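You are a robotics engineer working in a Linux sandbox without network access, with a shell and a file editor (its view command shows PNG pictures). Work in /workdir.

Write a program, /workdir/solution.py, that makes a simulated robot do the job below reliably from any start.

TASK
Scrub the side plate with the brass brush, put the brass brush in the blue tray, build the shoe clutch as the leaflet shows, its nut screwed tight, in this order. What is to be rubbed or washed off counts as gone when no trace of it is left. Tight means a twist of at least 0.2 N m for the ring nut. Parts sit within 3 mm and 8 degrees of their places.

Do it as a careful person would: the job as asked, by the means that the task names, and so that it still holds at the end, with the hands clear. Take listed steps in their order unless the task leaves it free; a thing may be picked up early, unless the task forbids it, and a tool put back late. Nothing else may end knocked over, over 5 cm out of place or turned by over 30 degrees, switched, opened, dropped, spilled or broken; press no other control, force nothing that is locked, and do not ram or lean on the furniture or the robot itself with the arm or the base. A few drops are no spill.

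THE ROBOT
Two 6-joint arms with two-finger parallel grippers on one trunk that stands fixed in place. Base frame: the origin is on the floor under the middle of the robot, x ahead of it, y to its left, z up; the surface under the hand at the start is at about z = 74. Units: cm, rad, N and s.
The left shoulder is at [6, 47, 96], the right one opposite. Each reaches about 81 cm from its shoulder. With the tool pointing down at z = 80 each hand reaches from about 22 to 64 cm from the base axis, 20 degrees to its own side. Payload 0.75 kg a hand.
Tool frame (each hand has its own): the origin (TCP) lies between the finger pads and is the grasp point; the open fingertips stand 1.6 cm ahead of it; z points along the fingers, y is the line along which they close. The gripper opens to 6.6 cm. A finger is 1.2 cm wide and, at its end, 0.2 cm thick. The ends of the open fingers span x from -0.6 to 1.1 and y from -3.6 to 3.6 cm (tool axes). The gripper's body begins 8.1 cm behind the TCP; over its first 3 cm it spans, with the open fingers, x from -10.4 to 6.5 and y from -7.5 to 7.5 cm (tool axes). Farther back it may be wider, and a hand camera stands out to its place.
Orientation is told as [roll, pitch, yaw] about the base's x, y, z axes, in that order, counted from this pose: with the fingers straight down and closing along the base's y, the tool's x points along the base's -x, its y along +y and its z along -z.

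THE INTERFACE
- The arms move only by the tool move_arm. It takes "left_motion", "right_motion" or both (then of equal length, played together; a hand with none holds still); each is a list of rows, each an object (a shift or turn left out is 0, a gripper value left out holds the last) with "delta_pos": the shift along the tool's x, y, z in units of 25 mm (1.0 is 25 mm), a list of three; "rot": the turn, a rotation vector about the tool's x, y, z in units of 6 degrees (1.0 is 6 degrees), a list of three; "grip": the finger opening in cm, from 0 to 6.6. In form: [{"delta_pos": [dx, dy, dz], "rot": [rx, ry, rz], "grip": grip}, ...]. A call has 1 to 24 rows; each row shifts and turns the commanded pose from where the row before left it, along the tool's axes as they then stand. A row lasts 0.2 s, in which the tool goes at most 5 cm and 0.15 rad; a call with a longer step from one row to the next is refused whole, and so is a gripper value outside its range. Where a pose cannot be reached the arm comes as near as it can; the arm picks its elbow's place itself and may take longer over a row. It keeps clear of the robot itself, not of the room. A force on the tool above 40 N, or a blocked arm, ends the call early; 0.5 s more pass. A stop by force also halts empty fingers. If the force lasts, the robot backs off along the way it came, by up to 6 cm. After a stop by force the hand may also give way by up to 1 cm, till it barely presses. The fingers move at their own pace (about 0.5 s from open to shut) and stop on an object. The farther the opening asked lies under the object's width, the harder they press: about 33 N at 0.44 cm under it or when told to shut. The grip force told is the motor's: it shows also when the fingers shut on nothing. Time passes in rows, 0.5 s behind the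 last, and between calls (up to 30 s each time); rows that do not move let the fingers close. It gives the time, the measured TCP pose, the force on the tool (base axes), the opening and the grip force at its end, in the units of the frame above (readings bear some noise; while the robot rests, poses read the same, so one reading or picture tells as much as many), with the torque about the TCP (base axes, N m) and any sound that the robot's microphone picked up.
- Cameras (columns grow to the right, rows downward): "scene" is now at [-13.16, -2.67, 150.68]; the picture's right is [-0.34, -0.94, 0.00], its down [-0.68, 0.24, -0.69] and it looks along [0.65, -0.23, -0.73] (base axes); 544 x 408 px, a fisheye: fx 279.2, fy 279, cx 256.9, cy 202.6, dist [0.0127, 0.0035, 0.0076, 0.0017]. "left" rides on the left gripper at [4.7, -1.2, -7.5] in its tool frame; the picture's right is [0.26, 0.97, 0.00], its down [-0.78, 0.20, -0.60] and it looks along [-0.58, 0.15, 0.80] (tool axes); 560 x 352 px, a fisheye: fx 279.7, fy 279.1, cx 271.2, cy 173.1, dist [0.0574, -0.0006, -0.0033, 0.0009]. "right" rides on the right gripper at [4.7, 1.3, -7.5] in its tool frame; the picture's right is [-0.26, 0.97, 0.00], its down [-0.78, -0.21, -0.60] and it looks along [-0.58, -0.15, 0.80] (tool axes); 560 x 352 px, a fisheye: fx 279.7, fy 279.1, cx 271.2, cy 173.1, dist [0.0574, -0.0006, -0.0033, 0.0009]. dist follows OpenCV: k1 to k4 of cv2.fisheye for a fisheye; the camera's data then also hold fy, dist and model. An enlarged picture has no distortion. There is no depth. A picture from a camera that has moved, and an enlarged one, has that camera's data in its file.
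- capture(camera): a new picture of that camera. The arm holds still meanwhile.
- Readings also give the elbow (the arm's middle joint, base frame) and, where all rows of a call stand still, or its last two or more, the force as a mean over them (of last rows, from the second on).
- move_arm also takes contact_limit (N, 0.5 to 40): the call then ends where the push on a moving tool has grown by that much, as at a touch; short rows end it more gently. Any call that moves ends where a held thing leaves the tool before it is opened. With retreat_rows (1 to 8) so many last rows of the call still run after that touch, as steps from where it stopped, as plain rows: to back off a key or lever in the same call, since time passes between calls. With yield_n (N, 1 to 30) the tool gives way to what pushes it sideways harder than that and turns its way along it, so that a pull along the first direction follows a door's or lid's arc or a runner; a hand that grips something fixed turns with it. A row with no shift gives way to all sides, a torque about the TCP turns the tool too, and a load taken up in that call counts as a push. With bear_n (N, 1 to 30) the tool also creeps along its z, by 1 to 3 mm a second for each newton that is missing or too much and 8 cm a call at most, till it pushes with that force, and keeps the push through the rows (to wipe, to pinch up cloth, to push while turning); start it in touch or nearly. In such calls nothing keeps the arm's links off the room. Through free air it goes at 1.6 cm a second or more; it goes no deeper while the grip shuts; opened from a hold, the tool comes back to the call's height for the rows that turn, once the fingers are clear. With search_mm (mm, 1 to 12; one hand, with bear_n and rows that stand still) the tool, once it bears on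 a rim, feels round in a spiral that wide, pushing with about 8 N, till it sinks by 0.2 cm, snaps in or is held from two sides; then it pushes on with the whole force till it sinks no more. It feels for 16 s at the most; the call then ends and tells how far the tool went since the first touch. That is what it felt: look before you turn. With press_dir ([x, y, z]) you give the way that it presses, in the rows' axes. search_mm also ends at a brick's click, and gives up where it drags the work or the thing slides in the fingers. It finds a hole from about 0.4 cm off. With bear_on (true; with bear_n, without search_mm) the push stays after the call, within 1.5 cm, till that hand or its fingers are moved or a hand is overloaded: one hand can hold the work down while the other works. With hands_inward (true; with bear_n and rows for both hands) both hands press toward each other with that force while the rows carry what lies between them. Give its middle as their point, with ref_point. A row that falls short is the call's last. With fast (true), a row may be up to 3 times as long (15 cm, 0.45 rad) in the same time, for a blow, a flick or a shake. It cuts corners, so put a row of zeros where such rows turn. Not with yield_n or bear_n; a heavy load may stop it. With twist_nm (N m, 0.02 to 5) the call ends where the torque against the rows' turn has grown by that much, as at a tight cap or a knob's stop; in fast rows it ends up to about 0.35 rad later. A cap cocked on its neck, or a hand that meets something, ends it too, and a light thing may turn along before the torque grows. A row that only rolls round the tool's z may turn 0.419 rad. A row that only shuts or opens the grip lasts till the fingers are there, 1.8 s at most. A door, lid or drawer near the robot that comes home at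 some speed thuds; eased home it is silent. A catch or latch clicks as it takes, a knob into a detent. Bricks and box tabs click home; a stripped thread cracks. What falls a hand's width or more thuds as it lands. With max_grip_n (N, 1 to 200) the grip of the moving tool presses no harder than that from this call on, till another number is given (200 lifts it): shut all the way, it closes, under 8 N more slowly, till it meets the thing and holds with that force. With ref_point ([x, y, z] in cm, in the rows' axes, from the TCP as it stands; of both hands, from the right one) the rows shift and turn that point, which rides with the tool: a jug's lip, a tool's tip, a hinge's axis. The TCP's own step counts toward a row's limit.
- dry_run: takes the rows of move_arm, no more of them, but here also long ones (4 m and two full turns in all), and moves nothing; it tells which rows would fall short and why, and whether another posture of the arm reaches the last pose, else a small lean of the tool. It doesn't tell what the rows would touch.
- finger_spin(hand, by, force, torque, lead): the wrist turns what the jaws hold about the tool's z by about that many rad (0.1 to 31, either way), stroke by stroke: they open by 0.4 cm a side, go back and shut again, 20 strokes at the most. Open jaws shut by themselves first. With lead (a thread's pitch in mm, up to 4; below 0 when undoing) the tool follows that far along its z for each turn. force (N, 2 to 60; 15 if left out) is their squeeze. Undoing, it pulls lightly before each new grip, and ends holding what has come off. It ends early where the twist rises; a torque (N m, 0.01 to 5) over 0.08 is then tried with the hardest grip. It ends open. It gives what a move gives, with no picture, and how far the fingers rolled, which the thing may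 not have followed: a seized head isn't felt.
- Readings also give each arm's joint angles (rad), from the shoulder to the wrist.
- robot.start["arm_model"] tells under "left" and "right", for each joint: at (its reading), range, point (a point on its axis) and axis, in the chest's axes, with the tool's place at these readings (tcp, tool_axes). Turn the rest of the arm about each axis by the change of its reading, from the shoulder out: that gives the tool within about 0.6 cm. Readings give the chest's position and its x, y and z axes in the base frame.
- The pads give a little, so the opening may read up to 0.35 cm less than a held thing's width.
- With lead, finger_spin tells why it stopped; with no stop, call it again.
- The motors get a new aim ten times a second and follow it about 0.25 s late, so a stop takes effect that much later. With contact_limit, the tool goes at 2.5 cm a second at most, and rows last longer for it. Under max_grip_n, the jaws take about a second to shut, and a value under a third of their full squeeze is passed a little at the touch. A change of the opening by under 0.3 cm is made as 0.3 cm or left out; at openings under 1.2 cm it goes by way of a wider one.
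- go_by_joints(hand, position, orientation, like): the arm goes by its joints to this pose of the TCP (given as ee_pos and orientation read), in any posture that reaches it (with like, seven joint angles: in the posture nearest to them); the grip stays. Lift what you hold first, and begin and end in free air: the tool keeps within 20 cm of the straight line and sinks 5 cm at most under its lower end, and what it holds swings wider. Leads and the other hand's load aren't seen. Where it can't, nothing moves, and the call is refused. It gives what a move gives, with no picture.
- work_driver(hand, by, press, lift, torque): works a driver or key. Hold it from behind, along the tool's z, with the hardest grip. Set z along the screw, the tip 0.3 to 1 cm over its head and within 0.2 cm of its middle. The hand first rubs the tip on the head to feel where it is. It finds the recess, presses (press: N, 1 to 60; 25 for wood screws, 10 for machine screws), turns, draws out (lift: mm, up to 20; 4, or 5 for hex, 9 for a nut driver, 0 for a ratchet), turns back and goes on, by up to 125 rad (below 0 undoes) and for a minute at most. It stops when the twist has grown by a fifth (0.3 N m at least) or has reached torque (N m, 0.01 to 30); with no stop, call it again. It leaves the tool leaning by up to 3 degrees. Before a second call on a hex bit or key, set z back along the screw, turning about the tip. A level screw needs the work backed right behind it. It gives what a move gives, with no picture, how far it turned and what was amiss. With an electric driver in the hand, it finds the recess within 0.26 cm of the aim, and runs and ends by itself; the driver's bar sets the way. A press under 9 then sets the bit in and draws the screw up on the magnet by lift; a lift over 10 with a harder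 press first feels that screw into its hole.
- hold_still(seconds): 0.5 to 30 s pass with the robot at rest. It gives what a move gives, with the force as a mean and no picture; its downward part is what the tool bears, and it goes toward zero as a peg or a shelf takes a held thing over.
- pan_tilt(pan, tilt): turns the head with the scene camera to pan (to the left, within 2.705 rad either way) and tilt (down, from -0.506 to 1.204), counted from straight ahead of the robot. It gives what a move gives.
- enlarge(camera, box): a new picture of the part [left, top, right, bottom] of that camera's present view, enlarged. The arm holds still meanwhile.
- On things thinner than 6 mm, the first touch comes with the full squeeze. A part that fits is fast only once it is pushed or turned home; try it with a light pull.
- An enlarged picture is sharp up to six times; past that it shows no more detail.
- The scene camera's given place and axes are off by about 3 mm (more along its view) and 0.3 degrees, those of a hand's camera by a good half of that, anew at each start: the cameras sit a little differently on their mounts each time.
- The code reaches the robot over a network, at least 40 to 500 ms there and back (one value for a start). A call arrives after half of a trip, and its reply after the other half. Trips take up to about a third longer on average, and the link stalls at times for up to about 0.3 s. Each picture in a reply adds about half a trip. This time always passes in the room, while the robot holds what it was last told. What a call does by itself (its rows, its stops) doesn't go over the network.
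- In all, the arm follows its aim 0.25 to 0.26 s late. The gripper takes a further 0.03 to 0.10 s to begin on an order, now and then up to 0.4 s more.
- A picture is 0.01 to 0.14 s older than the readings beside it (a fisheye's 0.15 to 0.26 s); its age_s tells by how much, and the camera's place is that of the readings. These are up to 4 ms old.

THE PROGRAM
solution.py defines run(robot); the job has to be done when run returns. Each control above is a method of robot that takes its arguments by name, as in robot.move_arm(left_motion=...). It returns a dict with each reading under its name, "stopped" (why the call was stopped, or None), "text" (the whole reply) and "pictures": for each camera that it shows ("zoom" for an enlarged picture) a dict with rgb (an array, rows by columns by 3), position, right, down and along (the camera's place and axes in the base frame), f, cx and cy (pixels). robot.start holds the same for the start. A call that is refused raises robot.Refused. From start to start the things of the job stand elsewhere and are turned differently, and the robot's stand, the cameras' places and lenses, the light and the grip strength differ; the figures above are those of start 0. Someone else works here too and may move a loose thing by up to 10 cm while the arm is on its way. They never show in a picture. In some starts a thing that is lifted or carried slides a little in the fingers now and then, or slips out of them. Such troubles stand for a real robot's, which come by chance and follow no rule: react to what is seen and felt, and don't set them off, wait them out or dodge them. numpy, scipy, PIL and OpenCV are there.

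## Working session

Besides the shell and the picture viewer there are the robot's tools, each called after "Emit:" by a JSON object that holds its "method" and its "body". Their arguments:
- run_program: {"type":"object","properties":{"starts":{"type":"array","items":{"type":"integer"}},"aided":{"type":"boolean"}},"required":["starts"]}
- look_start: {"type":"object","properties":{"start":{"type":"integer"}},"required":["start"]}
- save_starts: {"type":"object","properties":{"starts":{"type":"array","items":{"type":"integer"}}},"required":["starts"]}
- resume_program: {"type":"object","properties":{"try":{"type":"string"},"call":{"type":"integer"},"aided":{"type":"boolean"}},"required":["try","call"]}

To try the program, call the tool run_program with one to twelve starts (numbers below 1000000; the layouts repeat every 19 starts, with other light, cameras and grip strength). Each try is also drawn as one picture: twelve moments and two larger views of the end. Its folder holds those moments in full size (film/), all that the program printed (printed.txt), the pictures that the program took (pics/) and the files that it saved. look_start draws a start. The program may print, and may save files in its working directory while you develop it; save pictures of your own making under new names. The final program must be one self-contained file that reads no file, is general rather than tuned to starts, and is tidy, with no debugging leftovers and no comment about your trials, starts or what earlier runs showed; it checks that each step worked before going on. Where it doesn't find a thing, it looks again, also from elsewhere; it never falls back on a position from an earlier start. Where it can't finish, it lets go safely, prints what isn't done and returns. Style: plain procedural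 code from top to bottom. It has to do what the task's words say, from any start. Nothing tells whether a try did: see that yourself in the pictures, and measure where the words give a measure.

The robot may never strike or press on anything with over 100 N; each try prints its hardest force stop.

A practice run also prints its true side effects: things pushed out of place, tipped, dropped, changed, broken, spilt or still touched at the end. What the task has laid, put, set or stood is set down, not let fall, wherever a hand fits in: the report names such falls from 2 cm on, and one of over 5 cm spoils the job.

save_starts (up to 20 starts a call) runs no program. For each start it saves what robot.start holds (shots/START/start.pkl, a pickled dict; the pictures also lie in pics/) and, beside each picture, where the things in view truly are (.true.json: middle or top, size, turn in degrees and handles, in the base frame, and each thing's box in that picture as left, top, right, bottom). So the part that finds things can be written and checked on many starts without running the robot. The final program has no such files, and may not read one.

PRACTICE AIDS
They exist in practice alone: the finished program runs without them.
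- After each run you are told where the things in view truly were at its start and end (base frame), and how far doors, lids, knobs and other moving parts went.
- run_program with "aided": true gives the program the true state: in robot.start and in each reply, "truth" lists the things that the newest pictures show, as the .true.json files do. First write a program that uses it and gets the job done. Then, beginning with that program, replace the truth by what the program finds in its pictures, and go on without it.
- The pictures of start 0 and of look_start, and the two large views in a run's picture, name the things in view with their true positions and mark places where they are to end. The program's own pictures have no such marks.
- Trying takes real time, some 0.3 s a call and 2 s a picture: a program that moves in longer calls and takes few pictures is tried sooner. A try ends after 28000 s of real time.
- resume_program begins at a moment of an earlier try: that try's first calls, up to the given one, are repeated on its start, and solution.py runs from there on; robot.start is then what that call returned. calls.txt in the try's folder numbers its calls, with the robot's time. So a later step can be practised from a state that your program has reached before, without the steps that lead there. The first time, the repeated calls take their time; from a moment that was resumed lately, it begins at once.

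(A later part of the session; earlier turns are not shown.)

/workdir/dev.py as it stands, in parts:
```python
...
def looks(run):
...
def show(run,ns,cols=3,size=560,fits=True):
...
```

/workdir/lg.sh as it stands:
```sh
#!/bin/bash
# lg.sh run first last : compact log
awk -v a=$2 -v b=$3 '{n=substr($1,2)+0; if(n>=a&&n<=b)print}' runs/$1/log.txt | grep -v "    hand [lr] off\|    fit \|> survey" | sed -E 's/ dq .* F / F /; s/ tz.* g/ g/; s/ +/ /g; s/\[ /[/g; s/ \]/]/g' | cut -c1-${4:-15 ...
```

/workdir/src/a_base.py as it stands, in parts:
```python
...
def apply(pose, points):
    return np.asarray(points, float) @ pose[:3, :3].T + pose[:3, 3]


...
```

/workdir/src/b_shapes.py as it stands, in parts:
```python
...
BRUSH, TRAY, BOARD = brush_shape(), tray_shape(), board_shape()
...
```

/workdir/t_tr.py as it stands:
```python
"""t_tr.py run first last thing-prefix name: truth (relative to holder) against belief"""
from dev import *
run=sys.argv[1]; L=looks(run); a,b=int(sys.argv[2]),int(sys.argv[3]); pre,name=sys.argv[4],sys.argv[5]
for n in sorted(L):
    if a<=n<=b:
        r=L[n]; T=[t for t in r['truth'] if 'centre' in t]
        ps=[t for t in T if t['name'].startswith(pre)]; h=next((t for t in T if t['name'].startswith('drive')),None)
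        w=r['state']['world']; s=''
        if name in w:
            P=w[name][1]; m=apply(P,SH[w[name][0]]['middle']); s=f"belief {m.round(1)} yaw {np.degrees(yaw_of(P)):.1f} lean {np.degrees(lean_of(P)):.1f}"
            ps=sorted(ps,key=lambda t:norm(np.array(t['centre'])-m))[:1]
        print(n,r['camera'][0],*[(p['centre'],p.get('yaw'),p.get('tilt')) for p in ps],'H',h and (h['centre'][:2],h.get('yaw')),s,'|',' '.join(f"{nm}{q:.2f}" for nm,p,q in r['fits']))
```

```bash
cd /workdir; python3 t_tr.py 018_start103 120 232 "brass" brush | cut -c1-220; ./lg.sh 018_start103 128 190 200 | grep -v "! move"| head -70
```

```text
125 s ([31.2, 35.2, 83.2], -38.0, 8) H ([53.3, 3.0], -90.0) belief [32.7 35.4 83.9] yaw -41.6 lean 0.9 | plate0.80
128 l ([53.6, 25.8, 80.4], -177.0, 11) H ([53.3, 3.0], -90.0) belief [54.4 25.4 81.3] yaw 179.9 lean 3.4 | brush0.65 tray0.69 tray0.73
130 l ([54.8, 25.3, 79.1], 178.0, 8) H ([53.3, 3.0], -90.0) belief [54.1 25.3 79.9] yaw 179.5 lean 3.4 | brush0.62
137 s ([54.9, 25.3, 77.2], 180.0, 0) H None  | 
138 s ([54.9, 25.3, 77.2], 180.0, 0) H None  | holder0.74 holder0.75
139 s ([54.9, 25.3, 77.2], 180.0, 0) H None  | tray0.76 tray0.77 brush0.69
140 s ([54.9, 25.3, 77.2], 180.0, 0) H None belief [56.6 25.6 76.6] yaw -179.1 lean 4.9 | shoe0.92 shoe0.88
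141 s ([54.9, 25.3, 77.2], 180.0, 0) H None belief [56.6 25.6 76.6] yaw -179.1 lean 4.9 | shoe0.89
142 s ([54.9, 25.3, 77.2], 180.0, 0) H None belief [56.6 25.6 76.6] yaw -179.1 lean 4.9 | plate0.81 nut0.84
143 s ([54.9, 25.3, 77.2], 180.0, 0) H None belief [56.6 25.6 76.6] yaw -179.1 lean 4.9 | drum0.92
146 l ([54.9, 25.3, 77.2], 180.0, 0) H ([53.3, 3.0], -90.0) belief [56.6 25.6 76.6] yaw -179.1 lean 4.9 | brush0.71 brush0.71
148 l ([54.9, 25.3, 77.2], 180.0, 0) H ([53.3, 3.0], -90.0) belief [54.6 24.5 76.6] yaw 178.5 lean 4.8 | brush0.69 brush0.69
150 l ([54.9, 25.3, 77.2], 180.0, 0) H ([53.3, 3.0], -90.0) belief [54.6 24.5 76.6] yaw 178.5 lean 4.8 | brush0.68 brush0.68
157 s ([55.0, 25.3, 77.2], 180.0, 0) H None  | 
158 s ([55.0, 25.3, 77.2], 180.0, 0) H None  | holder0.74 holder0.74
159 s ([55.0, 25.3, 77.2], 180.0, 0) H None  | tray0.76 tray0.77 brush0.70
160 s ([55.0, 25.3, 77.2], 180.0, 0) H None belief [56.7 25.6 76.6] yaw -178.8 lean 4.8 | shoe0.92 shoe0.88
161 s ([55.0, 25.3, 77.2], 180.0, 0) H None belief [56.7 25.6 76.6] yaw -178.8 lean 4.8 | shoe0.89
162 s ([55.0, 25.3, 77.2], 180.0, 0) H None belief [56.7 25.6 76.6] yaw -178.8 lean 4.8 | plate0.81 nut0.85
163 s ([55.0, 25.3, 77.2], 180.0, 0) H None belief [56.7 25.6 76.6] yaw -178.8 lean 4.8 | drum0.92
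166 l ([55.0, 25.3, 77.2], 180.0, 0) H ([53.3, 3.0], -90.0) belief [56.7 25.6 76.6] yaw -178.8 lean 4.8 | brush0.71 brush0.73
168 l ([55.0, 25.3, 77.2], 180.0, 0) H ([53.3, 3.0], -90.0) belief [54.8 24.6 76.6] yaw 178.8 lean 4.3 | brush0.71 brush0.71
170 l ([55.0, 25.3, 77.2], 180.0, 0) H ([53.3, 3.0], -90.0) belief [54.7 24.5 76.6] yaw 178.8 lean 4.3 | brush0.69 brush0.70
173 l ([54.9, 25.4, 79.5], 180.0, 0) H ([53.3, 3.0], -90.0) belief [54.7 24.5 78.8] yaw 178.5 lean 4.1 | brush0.70
175 l ([54.5, 26.1, 82.0], -179.0, 0) H ([53.3, 3.0], -90.0) belief [54.3 25.3 81.4] yaw -179.7 lean 3.5 | brush0.70 tray0.79 tray0.80
177 l ([56.1, 24.9, 79.7], 179.0, 0) H ([53.3, 3.0], -90.0) belief [54.6 24.9 80.3] yaw 179.2 lean 2.2 | brush0.71
184 s ([56.4, 25.0, 77.2], -180.0, 0) H None  | 
185 s ([56.4, 25.0, 77.2], -180.0, 0) H None  | holder0.74 holder0.74
186 s ([56.4, 25.0, 77.2], -180.0, 0) H None  | tray0.77 tray0.75 brush0.57 brush0.67
187 s ([56.4, 25.0, 77.2], -180.0, 0) H None  | shoe0.92 shoe0.88
188 s ([56.4, 25.0, 77.2], -180.0, 0) H None  | shoe0.89
189 s ([56.4, 25.0, 77.2], -180.0, 0) H None  | plate0.81 nut0.84
190 s ([56.4, 25.0, 77.2], -180.0, 0) H None  | drum0.92
193 l ([56.4, 25.0, 77.2], -180.0, 0) H ([53.3, 3.0], -90.0) belief [57.3 25.  77.7] yaw 179.8 lean 2.1 | brush0.71 brush0.74
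195 l ([56.4, 25.0, 77.2], -180.0, 0) H ([53.3, 3.0], -90.0) belief [55.4 24.9 77.7] yaw -179.8 lean 3.3 | brush0.70 brush0.71
197 l ([56.4, 25.0, 77.2], -180.0, 0) H ([53.3, 3.0], -90.0) belief [55.4 24.9 77.7] yaw -179.8 lean 3.3 | brush0.65 brush0.65
199 l ([56.4, 25.0, 77.2], -180.0, 0) H ([53.3, 3.0], -90.0) belief [55.3 24.9 77.7] yaw -179.8 lean 3.3 | brush0.65 brush0.65
202 l ([56.4, 24.8, 79.8], 180.0, 1) H ([53.3, 3.0], -90.0) belief [55.4 24.7 80.3] yaw -179.7 lean 2.6 | brush0.70
204 l ([55.2, 25.5, 80.8], 180.0, 3) H ([53.3, 3.0], -90.0) belief [54.2 25.4 81.4] yaw 179.9 lean 3.3 | brush0.70 tray0.79 tray0.80
206 l ([57.0, 25.4, 79.3], -179.0, 2) H ([53.3, 3.0], -90.0) belief [54.3 25.4 80.2] yaw -179.6 lean 2.9 | brush0.69
212 s ([57.2, 25.1, 77.2], -179.0, 0) H None  | 
213 s ([57.2, 25.1, 77.2], -179.0, 0) H None  | holder0.73 holder0.73
214 s ([57.2, 25.1, 77.2], -179.0, 0) H None  | tray0.77 tray0.77 brush0.39 brush0.68
215 s ([57.2, 25.1, 77.2], -179.0, 0) H None  | shoe0.92 shoe0.88
216 s ([57.2, 25.1, 77.2], -179.0, 0) H None  | shoe0.89
217 s ([57.2, 25.1, 77.2], -179.0, 0) H None  | plate0.81 nut0.85
218 s ([57.2, 25.1, 77.2], -179.0, 0) H None  | drum0.92
220 l ([57.2, 25.1, 77.2], -179.0, 0) H ([53.3, 3.0], -90.0) belief [58.1 25.1 77.7] yaw -179.7 lean 1.8 | brush0.30 brush0.26
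224 s ([57.2, 25.1, 77.2], -179.0, 0) H None  | 
225 s ([57.2, 25.1, 77.2], -179.0, 0) H None  | holder0.74 holder0.74
226 s ([57.2, 25.1, 77.2], -179.0, 0) H None  | tray0.77 tray0.77 brush0.70
227 s ([57.2, 25.1, 77.2], -179.0, 0) H None belief [58.2 25.1 77.6] yaw -179.8 lean 1.7 | shoe0.92 shoe0.88
228 s ([57.2, 25.1, 77.2], -179.0, 0) H None belief [58.2 25.1 77.6] yaw -179.8 lean 1.7 | shoe0.88
229 s ([57.2, 25.1, 77.2], -179.0, 0) H None belief [58.2 25.1 77.6] yaw -179.8 lean 1.7 | plate0.81 nut0.85
230 s ([57.2, 25.1, 77.2], -179.0, 0) H None belief [58.2 25.1 77.6] yaw -179.8 lean 1.7 | drum0.92
232 l ([57.2, 25.1, 77.2], -179.0, 0) H ([53.3, 3.0], -90.0) belief [58.2 25.1 77.6] yaw -179.8 lean 1.7 | brush0.30 brush0.33
[128 277] put_down left
[129 280] move l 2 to [48.41 25.31 80.85] by [1.25 -0.12 -1.69] err [-0.15 0.07 -0.08] F [2. -1. 4.] w1.26 e1.27 s-4 g21.9 
[131 282] move l 1 to [48.25 25.24 79.44] by [-0.01 -0.14 -1.33] err [0.03 -0.08 0.08] F [2. -2. 5.] w1.26 e1.29 s-4 g22.1 
[132 283] move l 4 to [48.25 25.24 77.74] by [-0.03 0.08 -1.78] err [0.07 -0.06 0.37] F [-3. 1. 12.] w1.26 e1.30 s-4 g22.0 
[132 283] let_go left
[134 286] move l 3 to [48.42 25.23 81.58] by [0.12 -0.01 4.] err [-0.04 0.02 -0.1] F [1. 0. -7.] w2.65 e1.27 s-4 g0.0 
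[134 286] OK stow_brush
[136 293] move l 24 to [28. 44. 98.] by [-20.38 18.75 16.52] err [-0.34 -0.17 -0.08] F [8. -3. 2.] w2.65 e2.09 s-30 g0.0 
[136 293] survey
[143 293] ===== stow_brush
[143 293] plan_move brush 4.0
[143 293] -> plan_move left merit 0.84 p19f>p21f to [54.22 25.21 75.65] yaw 180 goal True cpu0.6
[143 293] take left brush
[143 293] reach_for left brush
[145 306] move l 24 to [48.19 25.45 81.72] by [20.43 -18.38 -16.14] err [0.34 0.01 -0.32] F [-8. 5. 2.] w2.65 e1.61 s-7 g0.0 
[147 308] move l 2 to [46.91 24.75 79.53] by [-1.61 -0.71 -0.94] err [-0.13 0.1 -0.01] F [10. -6. -6.] w2.65 e1.68 s-8 g0.0 
[149 310] move l 2 to [47.6 24.63 77.45] by [0.81 -0.22 -2.02] err [-0.08 -0. -0.04] F [-8. 5. 4.] w2.65 e1.65 s-8 g0.0 
[152 315] move l 6 to [47.66 24.53 80.] by [0. 0. 2.5] err [0.04 0.18 -0.13] F [-2. 2. -0.] w0.00 e1.64 s-8 g17.2 STOP
[152 315] take FAILED the brush has slipped out of the left hand
[152 315] FAILED STEP stow_brush Failed('the brush has slipped out of the left hand')
[152 315] free_hand left
[152 315] let_go left 0.8
[154 318] move l 3 to [46.57 24.75 83.69] by [-1.15 0.03 3.8] err [-0.18 0.29 -0.1] F [10. -6. -6.] w0.80 e1.67 s-9 g0.2 
[154 318] free_hand right
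[156 325] move l 24 to [28. 44. 98.] by [-18.4 18.96 14.42] err [-0.27 0.14 -0.02] F [8. -2. 1.] w0.80 e2.07 s-30 g0.1 
[156 325] survey
[163 325] ===== stow_brush
[163 325] plan_move brush 4.0
[163 325] plan_move brush 2.0 1
[163 325] -> plan_move left merit 0.65 p28>p28 to [43.22 1.3 74.76] yaw 90 goal True cpu0.9
[163 325] -> plan_move left merit 0.61 p19f>p21f to [54.31 25.21 75.65] yaw 180 goal True cpu1.5
[163 325] take left brush
[163 325] reach_for left brush
[165 338] move l 24 to [48.26 25.45 81.71] by [20.46 -18.69 -16.45] err [-0. -0.11 -0.61] F [-8. 6. 4.] w2.81 e1.61 s-7 g0.2 
[167 341] move l 2 to [47.05 24.77 79.47] by [-1.21 -0.56 -1.34] err [0.08 0.04 0.1] F [2. -1. 4.] w2.81 e1.67 s-8 g0.1 
[169 343] move l 2 to [47.75 24.64 77.4] by [0.62 -0.17 -2.13] err [-0.1 -0.08 -0.09] F [-8. 5. 4.] w2.81 e1.65 s-8 g0.1 
[172 348] move l 6 to [47.77 24.51 79.91] by [0. 0. 2.5] err [-0.07 0.21 -0.23] F [-0. -1. -9.] w1.26 e1.65 s-8 g22.0 
[173 348] -> take w 1.26 of 1.3 in hand d [-0.01 -0. 0.03] r [0.1 -0. -0.1] cpu1.2
[174 350] move l 2 to [47.4 25.23 82.25] by [-0.3 0.51 2.57] err [-0.09 0. -0.06] F [10. -5. -6.] w1.26 e1.67 s-8 g21.8 
[175 350] put_down left
[176 352] move l 2 to [47.42 25.24 80.79] by [1.37 -0.71 -2.48] err [0.16 -0.22 0.18] F [-9. 5. 2.] w1.26 e1.60 s-8 g22.7 
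[178 354] move l 1 to [47.5 25.27 79.64] by [-0.08 0.25 -1.32] err [-0.15 0.2 -0.03] F [-10. 6. 2.] w1.26 e1.59 s-8 g21.9 
[179 356] move l 4 to [47.5 25.27 77.94] by [0.15 -0.2 -1.67] err [0.44 -0.2 0.52] F [-7. 5. 10.] w1.26 e1.58 s-8 g22.4 
[179 356] let_go left
[181 359] move l 3 to [46.66 25.13 81.9] by [-1.19 0.03 3.79] err [0.04 -0.17 -0.02] F [10. -6. -6.] w2.65 e1.62 s-9 g0.0 
[181 359] OK stow_brush
[183 366] move l 24 to [28. 44. 98.] by [-18.69 19.05 16.12] err [-0.07 -0.16 0.18] F [8. -4. 1.] w2.65 e2.04 s-30 g0.2 
[183 366] survey
[190 366] ===== stow_brush
[190 366] plan_move brush 4.0
[190 366] -> plan_move left merit 0.96 p25f>p21f to [54.23 25.21 75.65] yaw 180 goal True cpu0.1
[190 366] take left brush
[190 366] reach_for left brush
```

```bash
cd /workdir; python3 -c "
from dev import *
show('018_start103',[128,175,204,214,220,177],cols=3,size=500)
L=looks('018_start103'); print([ (t['name'],t.get('centre')) for t in L[175]['truth'] if 'tray' in t['name']])
"; grep -A3 "^\[175 \|^\[128 \|^\[204 " runs/018_start103/log.txt | grep "fit\|hand l" | cut -c1-200; grep "hand l off" runs/018_start103/log.txt | sed -n '20,40p' | cut -c1-120
```

```text
[('blue tray', [53.2, 25.2, 76.1])]
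[128 277]     fit brush q0.65 d [-0.11 -0.05 -0.01] r [-0.  -1.9 -0.6] 1
[128 277]     fit tray q0.69 d [ 0.73 -0.18  0.45] r [-0.  -2.9 -0.8] 3
[128 277]     fit tray q0.73 d [ 1.45 -0.44  0.02] r [ 0.1  4.5 -3.7] 15
[128 277]     hand l off [-0.39  0.02  0.25] twist [-2.3  2.2  3.7] band [ 7. 26. 16.  7. 10.  5.]
[130 280]     fit brush q0.62 d [ 0.14 -0.   -0.07] r [-0.  -0.5  0.6] 1
[175 350]     fit brush q0.70 d [-0.01 -0.01 -0.02] r [ 0.1  0.4 -0.2] 1
[175 350]     fit tray q0.79 d [ 1.03 -0.74 -0.3 ] r [ 0.   1.1 -0.7] 3
[175 350]     fit tray q0.80 d [ 0.79 -0.74 -0.28] r [ 0.1  6.9 -0.7] 15
[175 350]     hand l off [-1.48  0.73  0.33] twist [-2.3  1.3  4.3] band [ 6. 26. 15.  9. 11.  9.]
[177 352]     fit brush q0.71 d [-0.05  0.02 -0.03] r [ 0.   1.4 -0.1] 1
[204 393]     fit brush q0.70 d [ 0.02  0.   -0.  ] r [-0.1 -0.5  0.2] 1
[204 393]     fit tray q0.79 d [ 0.8  -0.06 -0.17] r [-0.  -1.4  0.6] 3
[204 393]     fit tray q0.80 d [1.36 0.03 0.8 ] r [0.1 4.5 0.7] 15
[204 393]     hand l off [-2.61  0.71  0.51] twist [-2.3  2.9  3.7] band [ 7. 25. 13.  8.  8. 10.]
[206 395]     fit brush q0.69 d [ 0.01 -0.01  0.01] r [ 0.  -0.2 -0. ] 1
[112 233]     hand l off [0.76 0.3  0.08] twist [-1.7  1.2 -0.1] band [ 7. 28. 14.  9.  8.  7.]
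[119 254]     hand l off [0.92 0.05 0.08] twist [-2.3  0.8 -0.1] band [ 7. 26. 14.  9.  8.  6.]
[128 277]     hand l off [-0.39  0.02  0.25] twist [-2.3  2.2  3.7] band [ 7. 26. 16.  7. 10.  5.]
[146 306]     hand l off [-0.29  0.02 -0.74] twist [-2.3  2.2  3.7] band [ 6. 26. 16.  7. 10.  5.]
[148 308]     hand l off [-0.29  0.02 -0.79] twist [-2.3  2.2  3.7] band [ 6. 24. 13.  7. 10.  6.]
[150 310]     hand l off [-0.29  0.02 -0.73] twist [-2.3  2.2  3.7] band [ 6. 24. 13.  7. 10.  6.]
[166 338]     hand l off [-0.22  0.01 -0.83] twist [-2.3  2.2  3.7] band [ 6. 24. 13.  7. 10.  6.]
[168 341]     hand l off [-0.22  0.01 -0.88] twist [-2.3  2.2  3.7] band [ 6. 24. 15.  7. 10.  6.]
[170 343]     hand l off [-0.22  0.01 -0.75] twist [-2.3  2.2  3.7] band [ 6. 24. 15.  7. 10.  6.]
[175 350]     hand l off [-1.48  0.73  0.33] twist [-2.3  1.3  4.3] band [ 6. 26. 15.  9. 11.  9.]
[193 380]     hand l off [-1.11  0.55 -0.01] twist [-2.3  1.3  4.3] band [ 6. 26. 15.  9.  9. 10.]
[195 382]     hand l off [-1.11  0.55  0.05] twist [-2.3  1.3  4.3] band [ 7. 26. 15.  8.  8. 10.]
[197 384]     hand l off [-1.11  0.55  0.14] twist [-2.3  1.3  4.3] band [ 7. 26. 15.  8.  8. 10.]
[199 386]     hand l off [-1.11  0.55  0.14] twist [-2.3  1.3  4.3] band [ 7. 26. 15.  8.  8. 10.]
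[204 393]     hand l off [-2.61  0.71  0.51] twist [-2.3  2.9  3.7] band [ 7. 25. 13.  8.  8. 10.]
[245 461]     hand l off [-1.1   0.3   0.12] twist [-2.3  2.9  3.7] band [ 6. 27. 15.  8.  8.  8.]
[247 463]     hand l off [-1.1   0.3   0.15] twist [-2.3  2.9  3.7] band [ 6. 27. 15.  8.  8.  8.]
[249 465]     hand l off [-1.1  0.3  0.4] twist [-2.3  2.9  3.7] band [ 6. 27. 15.  8.  8.  8.]
[251 467]     hand l off [-1.1   0.3   0.35] twist [-2.3  2.9  3.7] band [ 6. 27. 15.  8.  8.  8.]
[256 474]     hand l off [-1.5   0.67  0.56] twist [-2.3  3.   3.7] band [ 6. 27. 14.  8.  7.  8.]
[273 502]     hand l off [-1.13  0.5  -0.59] twist [-2.3  3.   3.7] band [ 6. 28. 13.  8.  7.  8.]
```

View /workdir/v/a.png

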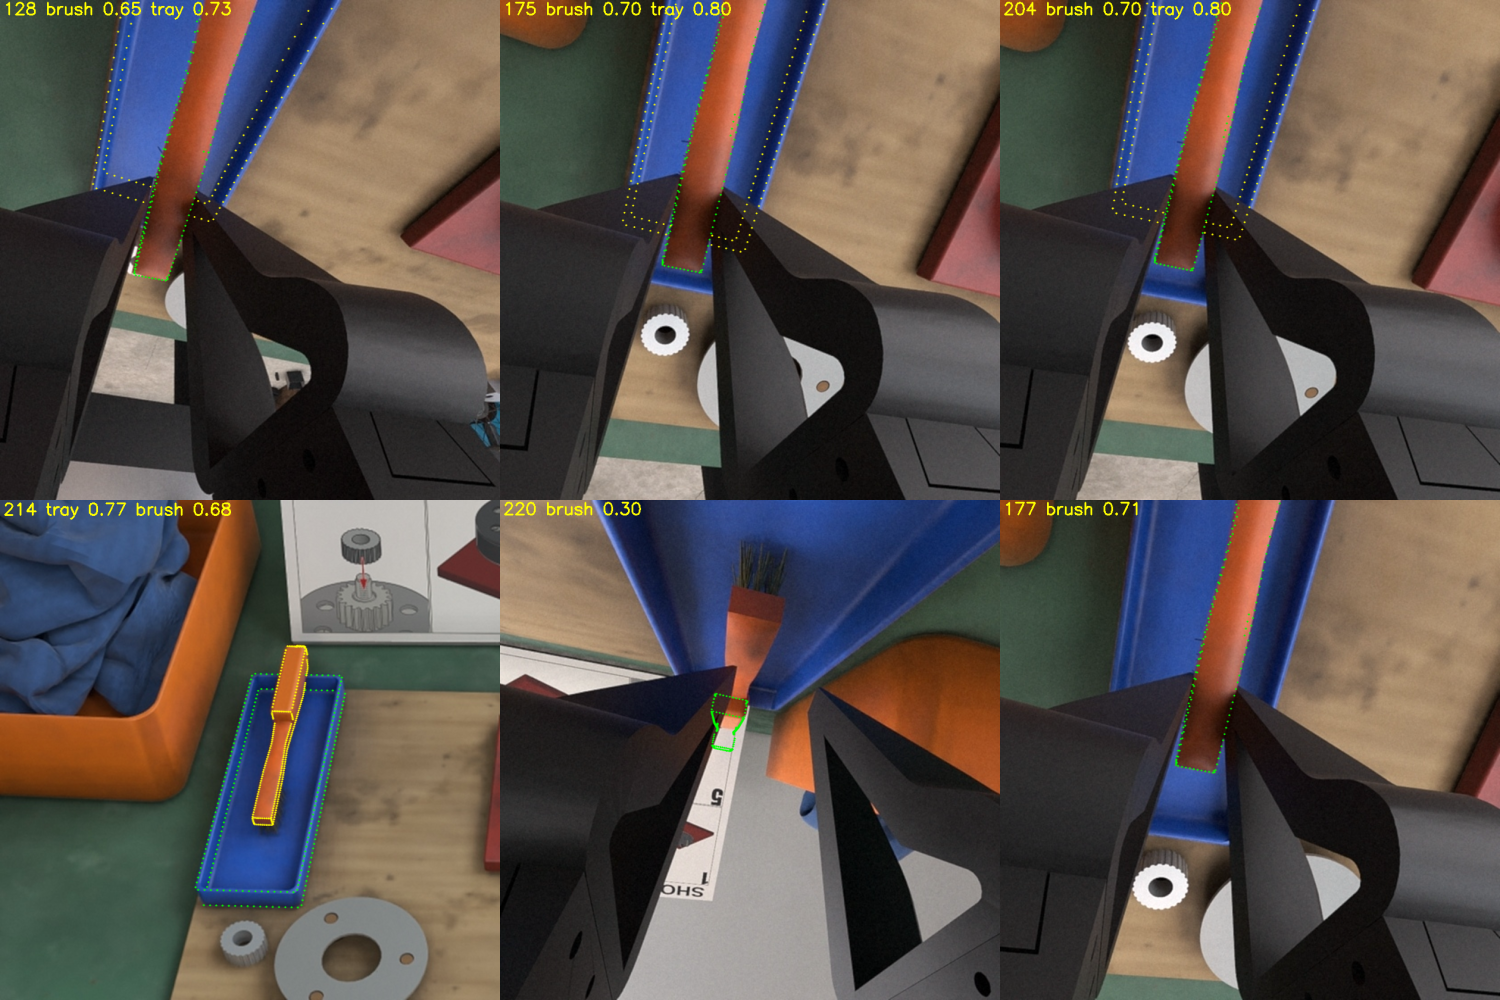

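```bash
cd /workdir; cat > t_tray.py <<'E'
from dev import *
for run in sorted(glob.glob('runs/01[678]_*')):
    run=run[5:]
    try: L=looks(run)
    except Exception as e: continue
    ns=sorted(L); c=0
    for i,n in enumerate(ns):
        r=L[n]
        if r['camera']!='scene' and any(f[0]=='tray' for f in r['fits']):
            T={t['name']:np.array(t['centre']) for t in r['truth'] if 'centre' in t}
            if 'brass brush' not in T or 'blue tray' not in T: continue
            w=r['state']['world']; tr=T['brass brush']-T['blue tray']
            B=[p for nm,p,q in r['fits'] if nm=='brush']; h=r['camera']
            bm=apply(w['brush'][1],[0,0,1.5]); before=bm-apply(w['tray'][1],TRAY['middle'])
            f=max((f for f in r['fits'] if f[0]=='tray'),key=lambda f:f[2]); after=bm-apply(f[1],TRAY['middle'])
            print(run,n,h,'before',(before-tr).round(1),'after',(after-tr).round(1),f"q{f[2]:.2f}"); c+=1
            if c>1: break
E
timeout 550 python3 t_tray.py
```

```text
016_start57 127 left before [-0.2  0.3 -0.2] after [-0.   0.2  0.2] q0.69
016_start60 106 left before [-0.1 -0.2 -0.4] after [-0.   0.3  0.3] q0.77
016_start61 132 left before [ 0.8 -0.4 -0.6] after [ 0.   0.3 -0.6] q0.59
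016_start63 140 left before [-0.3  0.1  0.2] after [-0.5  0.2  0.7] q0.72
016_start64 166 left before [-0.4  0.6  0.1] after [-1.  -0.1 -0.1] q0.69
016_start65 277 left before [ 0.3 -0.4  0.2] after [ 0.5 -0.2  0.1] q0.74
016_start66 167 left before [ 0.4 -0.2  0.3] after [0.5 0.3 1. ] q0.76
016_start67 136 left before [ 0.4 -0.2 -0.1] after [0.4 0.3 0.4] q0.80
016_start69 201 left before [0.  0.1 0. ] after [-0.4  0.1  0.6] q0.76
016_start70 215 left before [ 0.8 -0.9  0.2] after [ 0.9  0.  -0.2] q0.67
016_start72 132 left before [-0.4 -0.2  0.1] after [-0.9 -0.  -0.1] q0.73
016_start72 161 left before [-1.1  0.1 -0.6] after [-1.1 -0.1 -0.3] q0.78
016_start74 139 left before [-0.3 -0.5  0.1] after [-0.3  0.1  0.2] q0.77
017_start77 121 left before [-0.   0.2  0.2] after [0.2 0.1 0.6] q0.65
017_start78 123 left before [-0.5  0.1  0.1] after [-0.7  0.1  0.5] q0.72
017_start79 111 left before [ 0.1 -0.1 -0. ] after [0.2 0.2 0.4] q0.83
017_start81 161 left before [0.8 1.8 1.2] after [ 1.1  0.2 -0.1] q0.74
017_start82 136 left before [-0.3 -0.  -0.1] after [-0.6  0.2  0.3] q0.76
017_start83 126 left before [-0.2  0.4 -0.1] after [-0.4 -0.   0.3] q0.76
017_start85 198 left before [ 0.4 -0.5 -0.2] after [-0.5 -0.  -0.6] q0.71
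017_start87 126 left before [ 0.8 -0.4 -0.7] after [ 0.6 -0.1 -0.2] q0.72
017_start90 125 left before [-0.4 -0.3 -0. ] after [-0.4  0.2  0.9] q0.68
017_start90 151 left before [-0.1 -0.1 -0.5] after [-0.  -0.  -0.1] q0.72
017_start92 124 left before [-0.3  0.1  0.1] after [-0.1  0.2  0.5] q0.70
017_start93 126 left before [-0.4  0.4 -0.1] after [-0.7 -0.   0.1] q0.74
017_start94 122 left before [ 0.1 -0.2 -0.2] after [-0.2 -0.   0.3] q0.71
018_start101 165 left before [-0.4 -0.1 -0. ] after [-0.4 -0.   0.2] q0.73
018_start103 128 left before [-0.3 -0.4  0.5] after [-1.7  0.   0.5] q0.73
018_start103 175 left before [-1.3 -0.8 -1. ] after [-2.5 -0.   0.2] q0.80
018_start104 157 left before [ 0.1 -0.1 -0.1] after [0.3 0.3 0.4] q0.73
018_start105 110 left before [-0.3 -0.2 -0.1] after [-0.1  0.2  0.1] q0.70
018_start107 128 left before [-0.   0.1 -0.1] after [0.  0.1 0.4] q0.71
018_start108 111 left before [ 0.1 -0.1  0. ] after [0.3 0.2 0.8] q0.69
018_start110 154 left before [-0.1 -0.3  0.3] after [-0.7  0.1  0.8] q0.71
018_start111 127 left before [-0.2  0.1  0.1] after [0.1 0.4 0.6] q0.74
018_start112 138 left before [-0.5  0.3  0. ] after [-0.4  0.2  0.7] q0.73
018_start95 128 left before [-0.4  0.3 -0.5] after [-0.3  0.1 -0.1] q0.76
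018_start98 107 left before [ 0.1 -0.3 -0.2] after [-0.3  0.1  0.2] q0.74
018_start99 162 left before [-0.2 -0.3  0.4] after [-0.1  0.3  0.6] q0.76
```

```bash
cd /workdir; cat src/c_vision.py
```

```text
# ---------------------------------------------------------------- fitting shapes to pictures

def camera_pose(picture):
    axes = np.c_[picture["right"], picture["down"], picture["along"]]
    return frame(picture["position"], Rotation.from_matrix(axes).as_matrix())


def seen_from(picture, pose):
    """The same picture with its camera put at another pose."""
    return dict(picture, position=pose[:3, 3], right=pose[:3, 0], down=pose[:3, 1], along=pose[:3, 2])


def project(picture, points):
    d = np.asarray(points, float) - picture["position"]
    x, y, z = d @ picture["right"], d @ picture["down"], d @ picture["along"]
    if picture.get("model") == "fisheye":
        r = np.maximum(np.hypot(x, y), 1e-9)
        t = np.arctan2(r, z)
        scale = t * np.polyval(np.r_[picture["dist"][::-1], 1], t * t) / r
    else:
        scale = 1 / np.maximum(z, 0.5)
    return np.stack([picture["cx"] + picture["f"] * x * scale,
                     picture["cy"] + picture.get("fy", picture["f"]) * y * scale], -1)


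def on_plane(picture, pixels, z):
    """The points at height z that pixels of an enlarged picture show."""
    across = (np.asarray(pixels) - [picture["cx"], picture["cy"]]) / picture["f"]
    rays = across @ np.array([picture["right"], picture["down"]]) + picture["along"]
    return picture["position"] + rays * (z - picture["position"][2]) / rays[..., 2:]


def sample(image, pixels):
    pixels = pixels.astype(np.float32)
    return cv2.remap(image, pixels[..., 0], pixels[..., 1], cv2.INTER_LINEAR, borderMode=cv2.BORDER_REPLICATE)


def smooth(picture, sigma=1.0):
    key = ("smooth", sigma)
    if key not in picture:
        picture[key] = cv2.GaussianBlur(16 * np.sqrt(picture["rgb"].astype(np.float32) + 4), (0, 0), sigma)
    return picture[key]


def tints(picture):
    """How much redder and how much bluer than green each pixel is."""
    if "tints" not in picture:
        logs = np.log(cv2.GaussianBlur(picture["rgb"].astype(np.float32), (0, 0), 0.7) + 6)
        picture["tints"] = logs[..., 0] - logs[..., 1], logs[..., 2] - logs[..., 1]
    return picture["tints"]


def painted(picture, clouds, margin=0):
    """The pixels within the outline of any of these clouds of points, or within a margin of it."""
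    mask = np.zeros(picture["rgb"].shape[:2], np.uint8)
    for points in clouds:
        cv2.fillConvexPoly(mask, cv2.convexHull(np.round(project(picture, points)).astype(np.int32)), 1)
    return cv2.dilate(mask, np.ones((2 * margin + 1,) * 2)) > 0


def colour_match(picture, thing, pose):
    """How well the outline of the brush or the tray agrees with what has its colour there (0 to 1)."""
    red, blue = tints(picture)
    hulls = apply(pose, thing["hulls"])
    near = painted(picture, hulls, 20) & ~picture.get("mask", np.False_)
    sheen = (picture["rgb"][..., 0] > 200) & (red > 0.1) & (blue < -0.3 * red) & (blue > -0.9 * red)
    coloured = sheen | (red > 0.42) & (blue < -0.2)
    if thing is TRAY:
        near, coloured = near & (red < 0.3), (red < -0.15) & (blue > 0.25)
    inside, coloured = painted(picture, hulls)[near], coloured[near]
    return (inside & coloured).sum() / max((inside | coloured).sum(), 1)


def edge_maps(picture, blur):
    """For eight directions, how clearly an edge runs near each pixel (0 to 1)."""
    key = ("edges", blur)
    if key not in picture:
        image = smooth(picture, 1.2)
        gx, gy = cv2.Sobel(image, -1, 1, 0) / 8, cv2.Sobel(image, -1, 0, 1) / 8
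        xx, xy, yy = (gx * gx).sum(2), (gx * gy).sum(2), (gy * gy).sum(2)
        maps = []
        for a in np.arange(8, dtype=np.float32) * np.float32(np.pi / 8):
            c, s = np.cos(a), np.sin(a)
            across = np.maximum(c * c * xx + 2 * c * s * xy + s * s * yy, 0)
            g = np.maximum(np.sqrt(across) - 1.5 * np.sqrt(np.maximum(xx + yy - across, 0)) - 0.4, 0)
            maps.append(cv2.GaussianBlur(g / (g + 2.5), (0, 0), blur))
        picture[key] = np.array(maps)
    return picture[key]


RAY_STEPS = np.r_[0.06, 0.11, 0.18, np.arange(0.28, 2, 0.15), np.arange(2.1, 11, 0.3)]


def in_sight(picture, points, things):
    """Which points the camera sees, past the things (shape, pose) and the picture's own mask."""
    pixels = project(picture, points)
    height, width = picture["rgb"].shape[:2]
    seen = (pixels > 3).all(1) & (pixels < [width - 4, height - 4]).all(1)
    if "mask" in picture:
        seen[seen] = ~picture["mask"][pixels[seen, 1].astype(int), pixels[seen, 0].astype(int)]
    for thing, pose in things:
        own, eye = apply(inverse(pose), points[seen]), apply(inverse(pose), picture["position"])
        rays = (eye - own) / norm(eye - own, axis=1)[:, None]
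        path = (own[:, None] + RAY_STEPS[:, None] * rays[:, None]).astype(np.float32)
        seen[seen] = clearance(thing, path).min(1) > -0.015
    return seen


def visible_edges(picture, thing, pose, others=()):
    eye = apply(inverse(pose), picture["position"])
    edges = [thing["edges"]]
    for x, y, _, radius, _, _, bottom, top in thing["rods"]:
        facing = np.degrees(np.arctan2(eye[1] - y, eye[0] - x))
        spread = np.degrees(np.arccos(min(1, radius / np.hypot(eye[0] - x, eye[1] - y))))
        for foot in (polar(radius, facing + side * spread) + [x, y, 0] for side in (-1, 1)):
            edges.append(line(foot + bottom * UP, foot + top * UP))
    edges = np.vstack(edges)
    return edges[in_sight(picture, apply(pose, edges[:, :3]), [(thing, pose), *others])]


def edge_pixels(picture, edges, pose):
    """Where edge points fall in the picture, and the directions across them."""
    pixels = project(picture, apply(pose, edges[:, :3]))
    along = project(picture, apply(pose, edges[:, :3] + 0.01 * edges[:, 3:])) - pixels
    return pixels, along[:, ::-1] * [-1, 1] / np.maximum(norm(along, axis=1), 1e-9)[:, None]


def best_shift(picture, thing, pose, edges, reach, stride):
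    """Slide a pose across the view by up to reach pixels to where its edges match best."""
    maps = edge_maps(picture, max(1.0, 0.8 * stride))
    pixels, across = edge_pixels(picture, edges, pose)
    bins = np.round(np.arctan2(across[:, 1], across[:, 0]) * 8 / np.pi).astype(int) % 8
    steps = np.arange(-(reach // stride), reach // stride + 1).astype(int) * stride
    u = np.clip(np.round(pixels[:, :1]).astype(int) + steps, 0, maps.shape[2] - 1)
    v = np.clip(np.round(pixels[:, 1:]).astype(int) + steps, 0, maps.shape[1] - 1)
    votes = maps[bins[:, None, None], v[:, :, None], u[:, None, :]].mean(0)
    row, column = np.unravel_index(votes.argmax(), votes.shape)
    depth = (apply(pose, thing["middle"]) - picture["position"]) @ picture["along"]
    shift = (steps[column] * picture["right"] + steps[row] * picture["down"]) * depth / picture["f"]
    return shifted(pose, shift), votes.max()


def nearest_edges(picture, pixels, across, reach):
    """For each point, how far across its edge the picture's edge lies, and how clear that is."""
    offsets = np.arange(-reach - 1, reach + 1.01, 0.5)
    path = pixels[:, None] + offsets[:, None] * across[:, None]
    along = across[:, None, ::-1] * [-1, 1]
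    profile = sum(sample(smooth(picture), path + k * along) for k in (-2, 0, 2)) / 3
    slope = norm(profile[:, 2:] - profile[:, :-2], axis=2)
    before, here, after, offsets = slope[:, :-2], slope[:, 1:-1], slope[:, 2:], offsets[2:-2]
    merit = here / (here + 5) * ((here >= after) & (here > before)) * np.exp(-(offsets / reach) ** 2)
    at = (np.arange(len(pixels)), merit.argmax(1))
    bend = np.minimum(before[at] - 2 * here[at] + after[at], -1e-6)
    offset = offsets[at[1]] + 0.25 * np.clip((before[at] - after[at]) / bend, -1, 1)
    return offset, here[at] ** 2 / (here[at] ** 2 + 9) * (merit[at] > 0)


def refine(picture, thing, pose, others=(), reaches=(8, 6, 4, 3, 2, 2), slack=(1.0, 0.1), edges=None):
    """Pull a pose onto the picture's edges; slack is how far (cm, rad) it is expected to be off.

    Gives the pose and the share of the visible edge points that lie on an edge of the picture.
    From close by, the brush and the tray keep their roll, which a piece of them hardly shows."""
    prior, stiffness = pose, np.diag(np.repeat(1 / np.array(slack, float), 6 // len(slack)) ** 2)
    if "hulls" in thing and norm(pose[:3, 3] - picture["position"]) < 28:
        stiffness[3:, 3:] += 1e6 * np.outer(pose[:3, 0], pose[:3, 0])
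    for step, reach in enumerate(reaches):
        if edges is None or step == len(reaches) // 2:
            edges = visible_edges(picture, thing, pose, others)
        if len(edges) < 20:
            return prior, 0.0
        pixels, across = edge_pixels(picture, edges, pose)
        offset, clear = nearest_edges(picture, pixels, across, reach)
        points, middle = apply(pose, edges[:, :3]), apply(pose, thing["middle"])
        pull = np.stack([((project(picture, points + 0.001 * axis) - pixels) * across).sum(1) / 0.001
                         for axis in np.eye(3)], 1)
        jacobian = np.c_[pull, np.cross(points - middle, pull)]
        drift = np.r_[middle - apply(prior, thing["middle"]), turn_vector(pose @ inverse(prior))]
        change = np.zeros(6)
        for width in reach * np.array([0.7, 0.4, 0.3, 0.25, 0.25]):
            weight = 0.3 * clear / (1 + ((offset - jacobian @ change) / width) ** 2) ** 2
            change = np.linalg.solve(jacobian.T @ (weight[:, None] * jacobian) + stiffness,
                                     jacobian.T @ (weight * offset) - stiffness @ drift)
        pose = shifted(turned_about(pose, middle, change[3:]), change[:3])
    return pose, float(np.mean(clear * np.exp(-((offset - jacobian @ change) / 1.2) ** 2)))


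def scattered(pose, point, turns, shifts):
    """Guesses around a pose, turned about a point and shifted by chance with these spreads."""
    return [shifted(turned_about(pose, point, chance.normal(0, turns, 3)), chance.normal(0, shifts, 3)) for _ in range(120)]


def better_of(first, second, margin=0.04):
    """Of two fits (pose, quality), the second only if it is clearly better."""
    return second if second[1] > first[1] + margin else first


def fit(picture, thing, guesses, reach, others=(), slack=(1.0, 0.1), keep=3):
    """The best fit of a shape near any of the guessed poses, up to reach cm across the view, and its quality.

    The plate's holes are too small to draw the fit to them from far, so it is tried at several yaws."""
    def judged(pose, quality):
        return pose, 0.4 * quality + 0.6 * colour_match(picture, thing, pose) ** 2 if "hulls" in thing else quality

    scale = picture["f"] / norm(apply(guesses[0], thing["middle"]) - picture["position"])
    stride = int(np.clip(reach * scale / 12, 2, 5))
    rough = []
    for guess in guesses:
        edges = visible_edges(picture, dict(thing, edges=thing["edges"][::2]), guess, others)
        if len(edges) >= 20:
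            rough.append(judged(*best_shift(picture, thing, guess, edges, reach * scale, stride)))
    rough.sort(key=lambda found: -found[1])
    fine = [judged(*refine(picture, thing, pose, others, (3 * stride, 2 * stride, 6, 4, 3, 2, 2), slack))
            for pose, _ in rough[:keep]]
    best = max(fine, key=lambda found: found[1], default=(guesses[0], 0.0))
    if thing is PLATE:
        spins = [refine(picture, thing, best[0] @ frame(axes=rot_z(rad(a))), others, (6, 4, 3, 2, 2), slack) for a in (-12, -8, -4, 4, 8, 12)]
        best = better_of(best, max(spins, key=lambda found: found[1]), 0.03)
    return best
```

```bash
cd /workdir; cat tail_sab.py; for s in 98 101 104 108 105 110; do echo == $s; grep "SABOTAGE\|FAILED STEP\|rub_plate_home$\|OK fit_next" runs/018_start$s/log.txt | cut -c1-140; done
```

```text
_slip_over = slip_over; _SAB = [False]
def slip_over(robot, hand, goal, top, depth, look, tolerance=0.07):
    if arms[hand]["holds"] == "plate" and _SAB[0]:
        _SAB[0] = False; r = np.random.default_rng(int(robot.start["left_ee_pos"][1] * 100) % 1000)
        out = unit((apply(goal @ inverse(arms[hand]["in_hand"]), TIP) - goal[:3, 3]) * [1, 1, 0]); a, d = r.choice([-1, 1]) * r.uniform(6, 16), r.uniform(0, 0.5)
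        say("SABOTAGE", a, d)
        return hover(robot, hand, at_height(shifted(turned_about(goal, goal[:3, 3], rad(a) * UP), d * out), top + 0.3), look, 0.3)
    return _slip_over(robot, hand, goal, top, depth, look, tolerance)
def before(robot): _SAB[0] = int(round(robot.start["left_ee_pos"][0] * 100)) % 3 == 0
== 98
[170 279] OK fit_next_part
[225 349] OK fit_next_part
[277 414] OK fit_next_part
[302 447] SABOTAGE 13.586824367354858 0.2796253628828144
[307 453] FAILED STEP fit_next_part Failed('the plate lies 0.9 cm beside and 0.0 cm above its seat')
[324 474] FAILED STEP fit_next_part Failed('the fingers do not get around the plate')
[341 496] FAILED STEP fit_next_part Failed('the fingers do not get around the plate')
[348 502] rub_plate_home
[362 534] OK fit_next_part
[423 622] OK fit_next_part
[460 673] OK fit_next_part
== 101
[140 316] FAILED STEP stow_brush Failed('the brush lies so in the hand that its place is out of reach')
[180 391] FAILED STEP fit_next_part Failed('the shoe 1 is not where it was seen')
[211 448] OK fit_next_part
[264 539] OK fit_next_part
[319 634] OK fit_next_part
[344 677] SABOTAGE -9.70461909786688 0.38763264161718664
[349 685] FAILED STEP fit_next_part Failed('the plate lies 1.0 cm beside and 0.8 cm above its seat')
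[356 694] rub_plate_home
[370 735] FAILED STEP fit_next_part Failed('the plate lies 1.9 cm beside and 0.3 cm above its seat')
[377 743] rub_plate_home
[387 763] FAILED STEP fit_next_part Failed('the fingers do not get around the plate')
[394 770] rub_plate_home
[409 812] FAILED STEP fit_next_part Failed('the plate lies 1.1 cm beside and 0.1 cm above its seat')
[453 894] OK fit_next_part
[498 982] OK fit_next_part
== 104
[183 320] FAILED STEP fit_next_part Failed('the fingers do not get around the shoe 3')
[204 342] FAILED STEP fit_next_part Failed('the fingers do not get around the shoe 3')
[225 365] FAILED STEP fit_next_part Failed('the fingers do not get around the shoe 3')
[246 388] FAILED STEP fit_next_part Failed('the fingers do not get around the shoe 3')
[306 466] OK fit_next_part
[340 507] OK fit_next_part
[389 577] OK fit_next_part
[412 611] SABOTAGE -7.747230640566054 0.3739142581703006
[417 617] FAILED STEP fit_next_part Failed('the plate lies 0.9 cm beside and 0.9 cm above its seat')
[424 625] rub_plate_home
[438 658] FAILED STEP fit_next_part Failed('the plate lies 1.1 cm beside and 0.5 cm above its seat')
[445 664] rub_plate_home
[459 698] FAILED STEP fit_next_part Failed('the plate lies 1.2 cm beside and 1.4 cm above its seat')
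[466 705] rub_plate_home
[481 741] FAILED STEP fit_next_part Failed('the plate lies 0.6 cm beside and 1.7 cm above its seat')
[488 750] rub_plate_home
[503 784] FAILED STEP fit_next_part Failed('the plate lies 0.6 cm beside and 1.5 cm above its seat')
[510 792] rub_plate_home
[526 826] FAILED STEP fit_next_part Failed('the plate lies 1.9 cm beside and 0.6 cm above its seat')
[533 833] rub_plate_home
[548 869] FAILED STEP fit_next_part Failed('the plate lies 1.1 cm beside and 1.1 cm above its seat')
[556 879] rub_plate_home
[570 912] FAILED STEP fit_next_part Failed('the plate lies 1.7 cm beside and 0.8 cm above its seat')
[612 980] OK fit_next_part
[643 1029] OK fit_next_part
== 108
[151 284] OK fit_next_part
[179 324] FAILED STEP fit_next_part Failed('the shoe 3 is not where it was seen')
[229 405] OK fit_next_part
[289 496] OK fit_next_part
[312 533] SABOTAGE -6.18217687826896 0.30219777706972195
[317 540] FAILED STEP fit_next_part Failed('the plate lies 0.8 cm beside and 0.8 cm above its seat')
[326 547] rub_plate_home
[343 594] FAILED STEP fit_next_part Failed('the plate lies 1.2 cm beside and -0.6 cm above its seat')
[412 705] OK fit_next_part
[457 782] OK fit_next_part
[490 836] OK fit_next_part
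== 105
[160 292] OK fit_next_part
[223 376] FAILED STEP fit_next_part Failed('the shoe 3 does not go on')
[279 448] OK fit_next_part
[338 527] FAILED STEP fit_next_part Failed('the shoe 1 does not go on')
[382 592] OK fit_next_part
[415 636] OK fit_next_part
[467 708] OK fit_next_part
[503 762] OK fit_next_part
== 110
[197 297] OK fit_next_part
[251 356] OK fit_next_part
[315 427] OK fit_next_part
[355 471] OK fit_next_part
[368 488] FAILED STEP fit_next_part Failed('the drum stands too far out for the right arm to raise it')
[436 572] OK fit_next_part
[473 620] OK fit_next_part
```

```bash
cd /workdir; ls runs/018_start108 | head -20; cat t_nut.py | head -30; cat t_nut2.py | head -30; cat t_r1.py
```

```text
calls.txt
film
film.png
log.txt
looks.pkl
pics
printed.txt
solution.py
import re,glob,numpy as np,sys
for f in sorted(glob.glob('runs/01[3-9]_*/log.txt')+glob.glob('runs/02*/log.txt')):
    L=open(f).read().split('\n')
    idx=[i for i,l in enumerate(L) if '===== screw_nut' in l]
    if len(idx)!=1: continue
    ys=[];tw=[];g=[];res=None
    for l in L[idx[0]:]:
        m=re.search(r"NUT z([\d.]+) \[\('ring nut', \[(.*?)\], ([-\d.]+), \d+\)(?:, \('drive.*?\], ([-\d.]+))?",l)
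        if m: ys.append((float(m[1]),float(m[2].split(',')[2]),float(m[3]),float(m[4]) if m[4] else np.nan))
        m=re.search(r" tz([-\d.]+) g([\d.]+)",l)
        if m and float(m[2])>15: tw.append(float(m[1])); g.append(float(m[2]))
        m=re.search(r"> turn_nut_down ([-\d.]+)",l)
        if m: res=float(m[1])
    if not ys or res is None: continue
    y=np.array(ys); rel=y[:,2]-np.nan_to_num(y[:,3])
    tot=(rel[0]-rel+180)%360-180
    last=[int(round(t)) for t in tot[-14:]]
    print(f[5:-8],f"g{np.mean(g):.1f} growth {res:.2f} z0 {y[0,1]} holder yaw {y[0,3]}>{y[-1,3]}",[t for k,t in enumerate(last) if k==0 or t!=last[k-1]][-5:], len(tw))
import re,glob,numpy as np,sys
for f in sorted(glob.glob('runs/01[4-9]_*/log.txt')+glob.glob('runs/02*/log.txt')):
    if len(sys.argv)>1 and not any(a in f for a in sys.argv[1:]): continue
    L=open(f).read().split('\n')
    idx=[i for i,l in enumerate(L) if '===== screw_nut' in l]
    if not idx: continue
    out=[];bs='';first=last=None;z=None
    for l in L[idx[0]:]:
        m=re.search(r"-> best_stroke (\w+ p\d+f?)",l)
        if m: bs+=' '+m[1]
        m=re.search(r"NUT z([\d.]+) \[\('ring nut', \[(.*?)\], ([-\d.]+), \d+\)(?:, \('drive.*?\], ([-\d.]+))?",l)
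        if m:
            z=float(m[1]); p=np.array(eval(m[2])); first=p if first is None else first; last=p
        m=re.search(r"err \[(.*?)\].* w([\d.]+) .* tz([-\d.]+) g([\d.]+)( STOP)?",l)
        if m and float(m[4])>15 and z and z<8.4:
            e=[float(x) for x in m[1].split()]
            out.append(f"{e[2]:.1f}/{float(m[2]):.2f}/{float(m[3]):.2f}"+("S" if m[5] else ""))
    if first is not None: print(f[5:-8],bs,'moved',(last-first)[:2].round(1),' '.join(out[:14]))
from dev import *
ims=[]
for run,ns in eval(sys.argv[1]):
    L=looks(run)
    for n in ns:
        r=L[n]; p=r['pic']; c=project(p,r['state']['world']['plate'][1][:3,3]).astype(int); h=int(5.6*p['f']/norm(r['state']['world']['plate'][1][:3,3]-p['position']))
        im=p['rgb'][max(c[1]-h,0):c[1]+h,max(c[0]-h,0):c[0]+h]; ims.append(label(cv2.resize(im,(500,500),interpolation=cv2.INTER_CUBIC),f"{run[-2:]} {n}"))
sheet(ims,cols=4,size=400)
```

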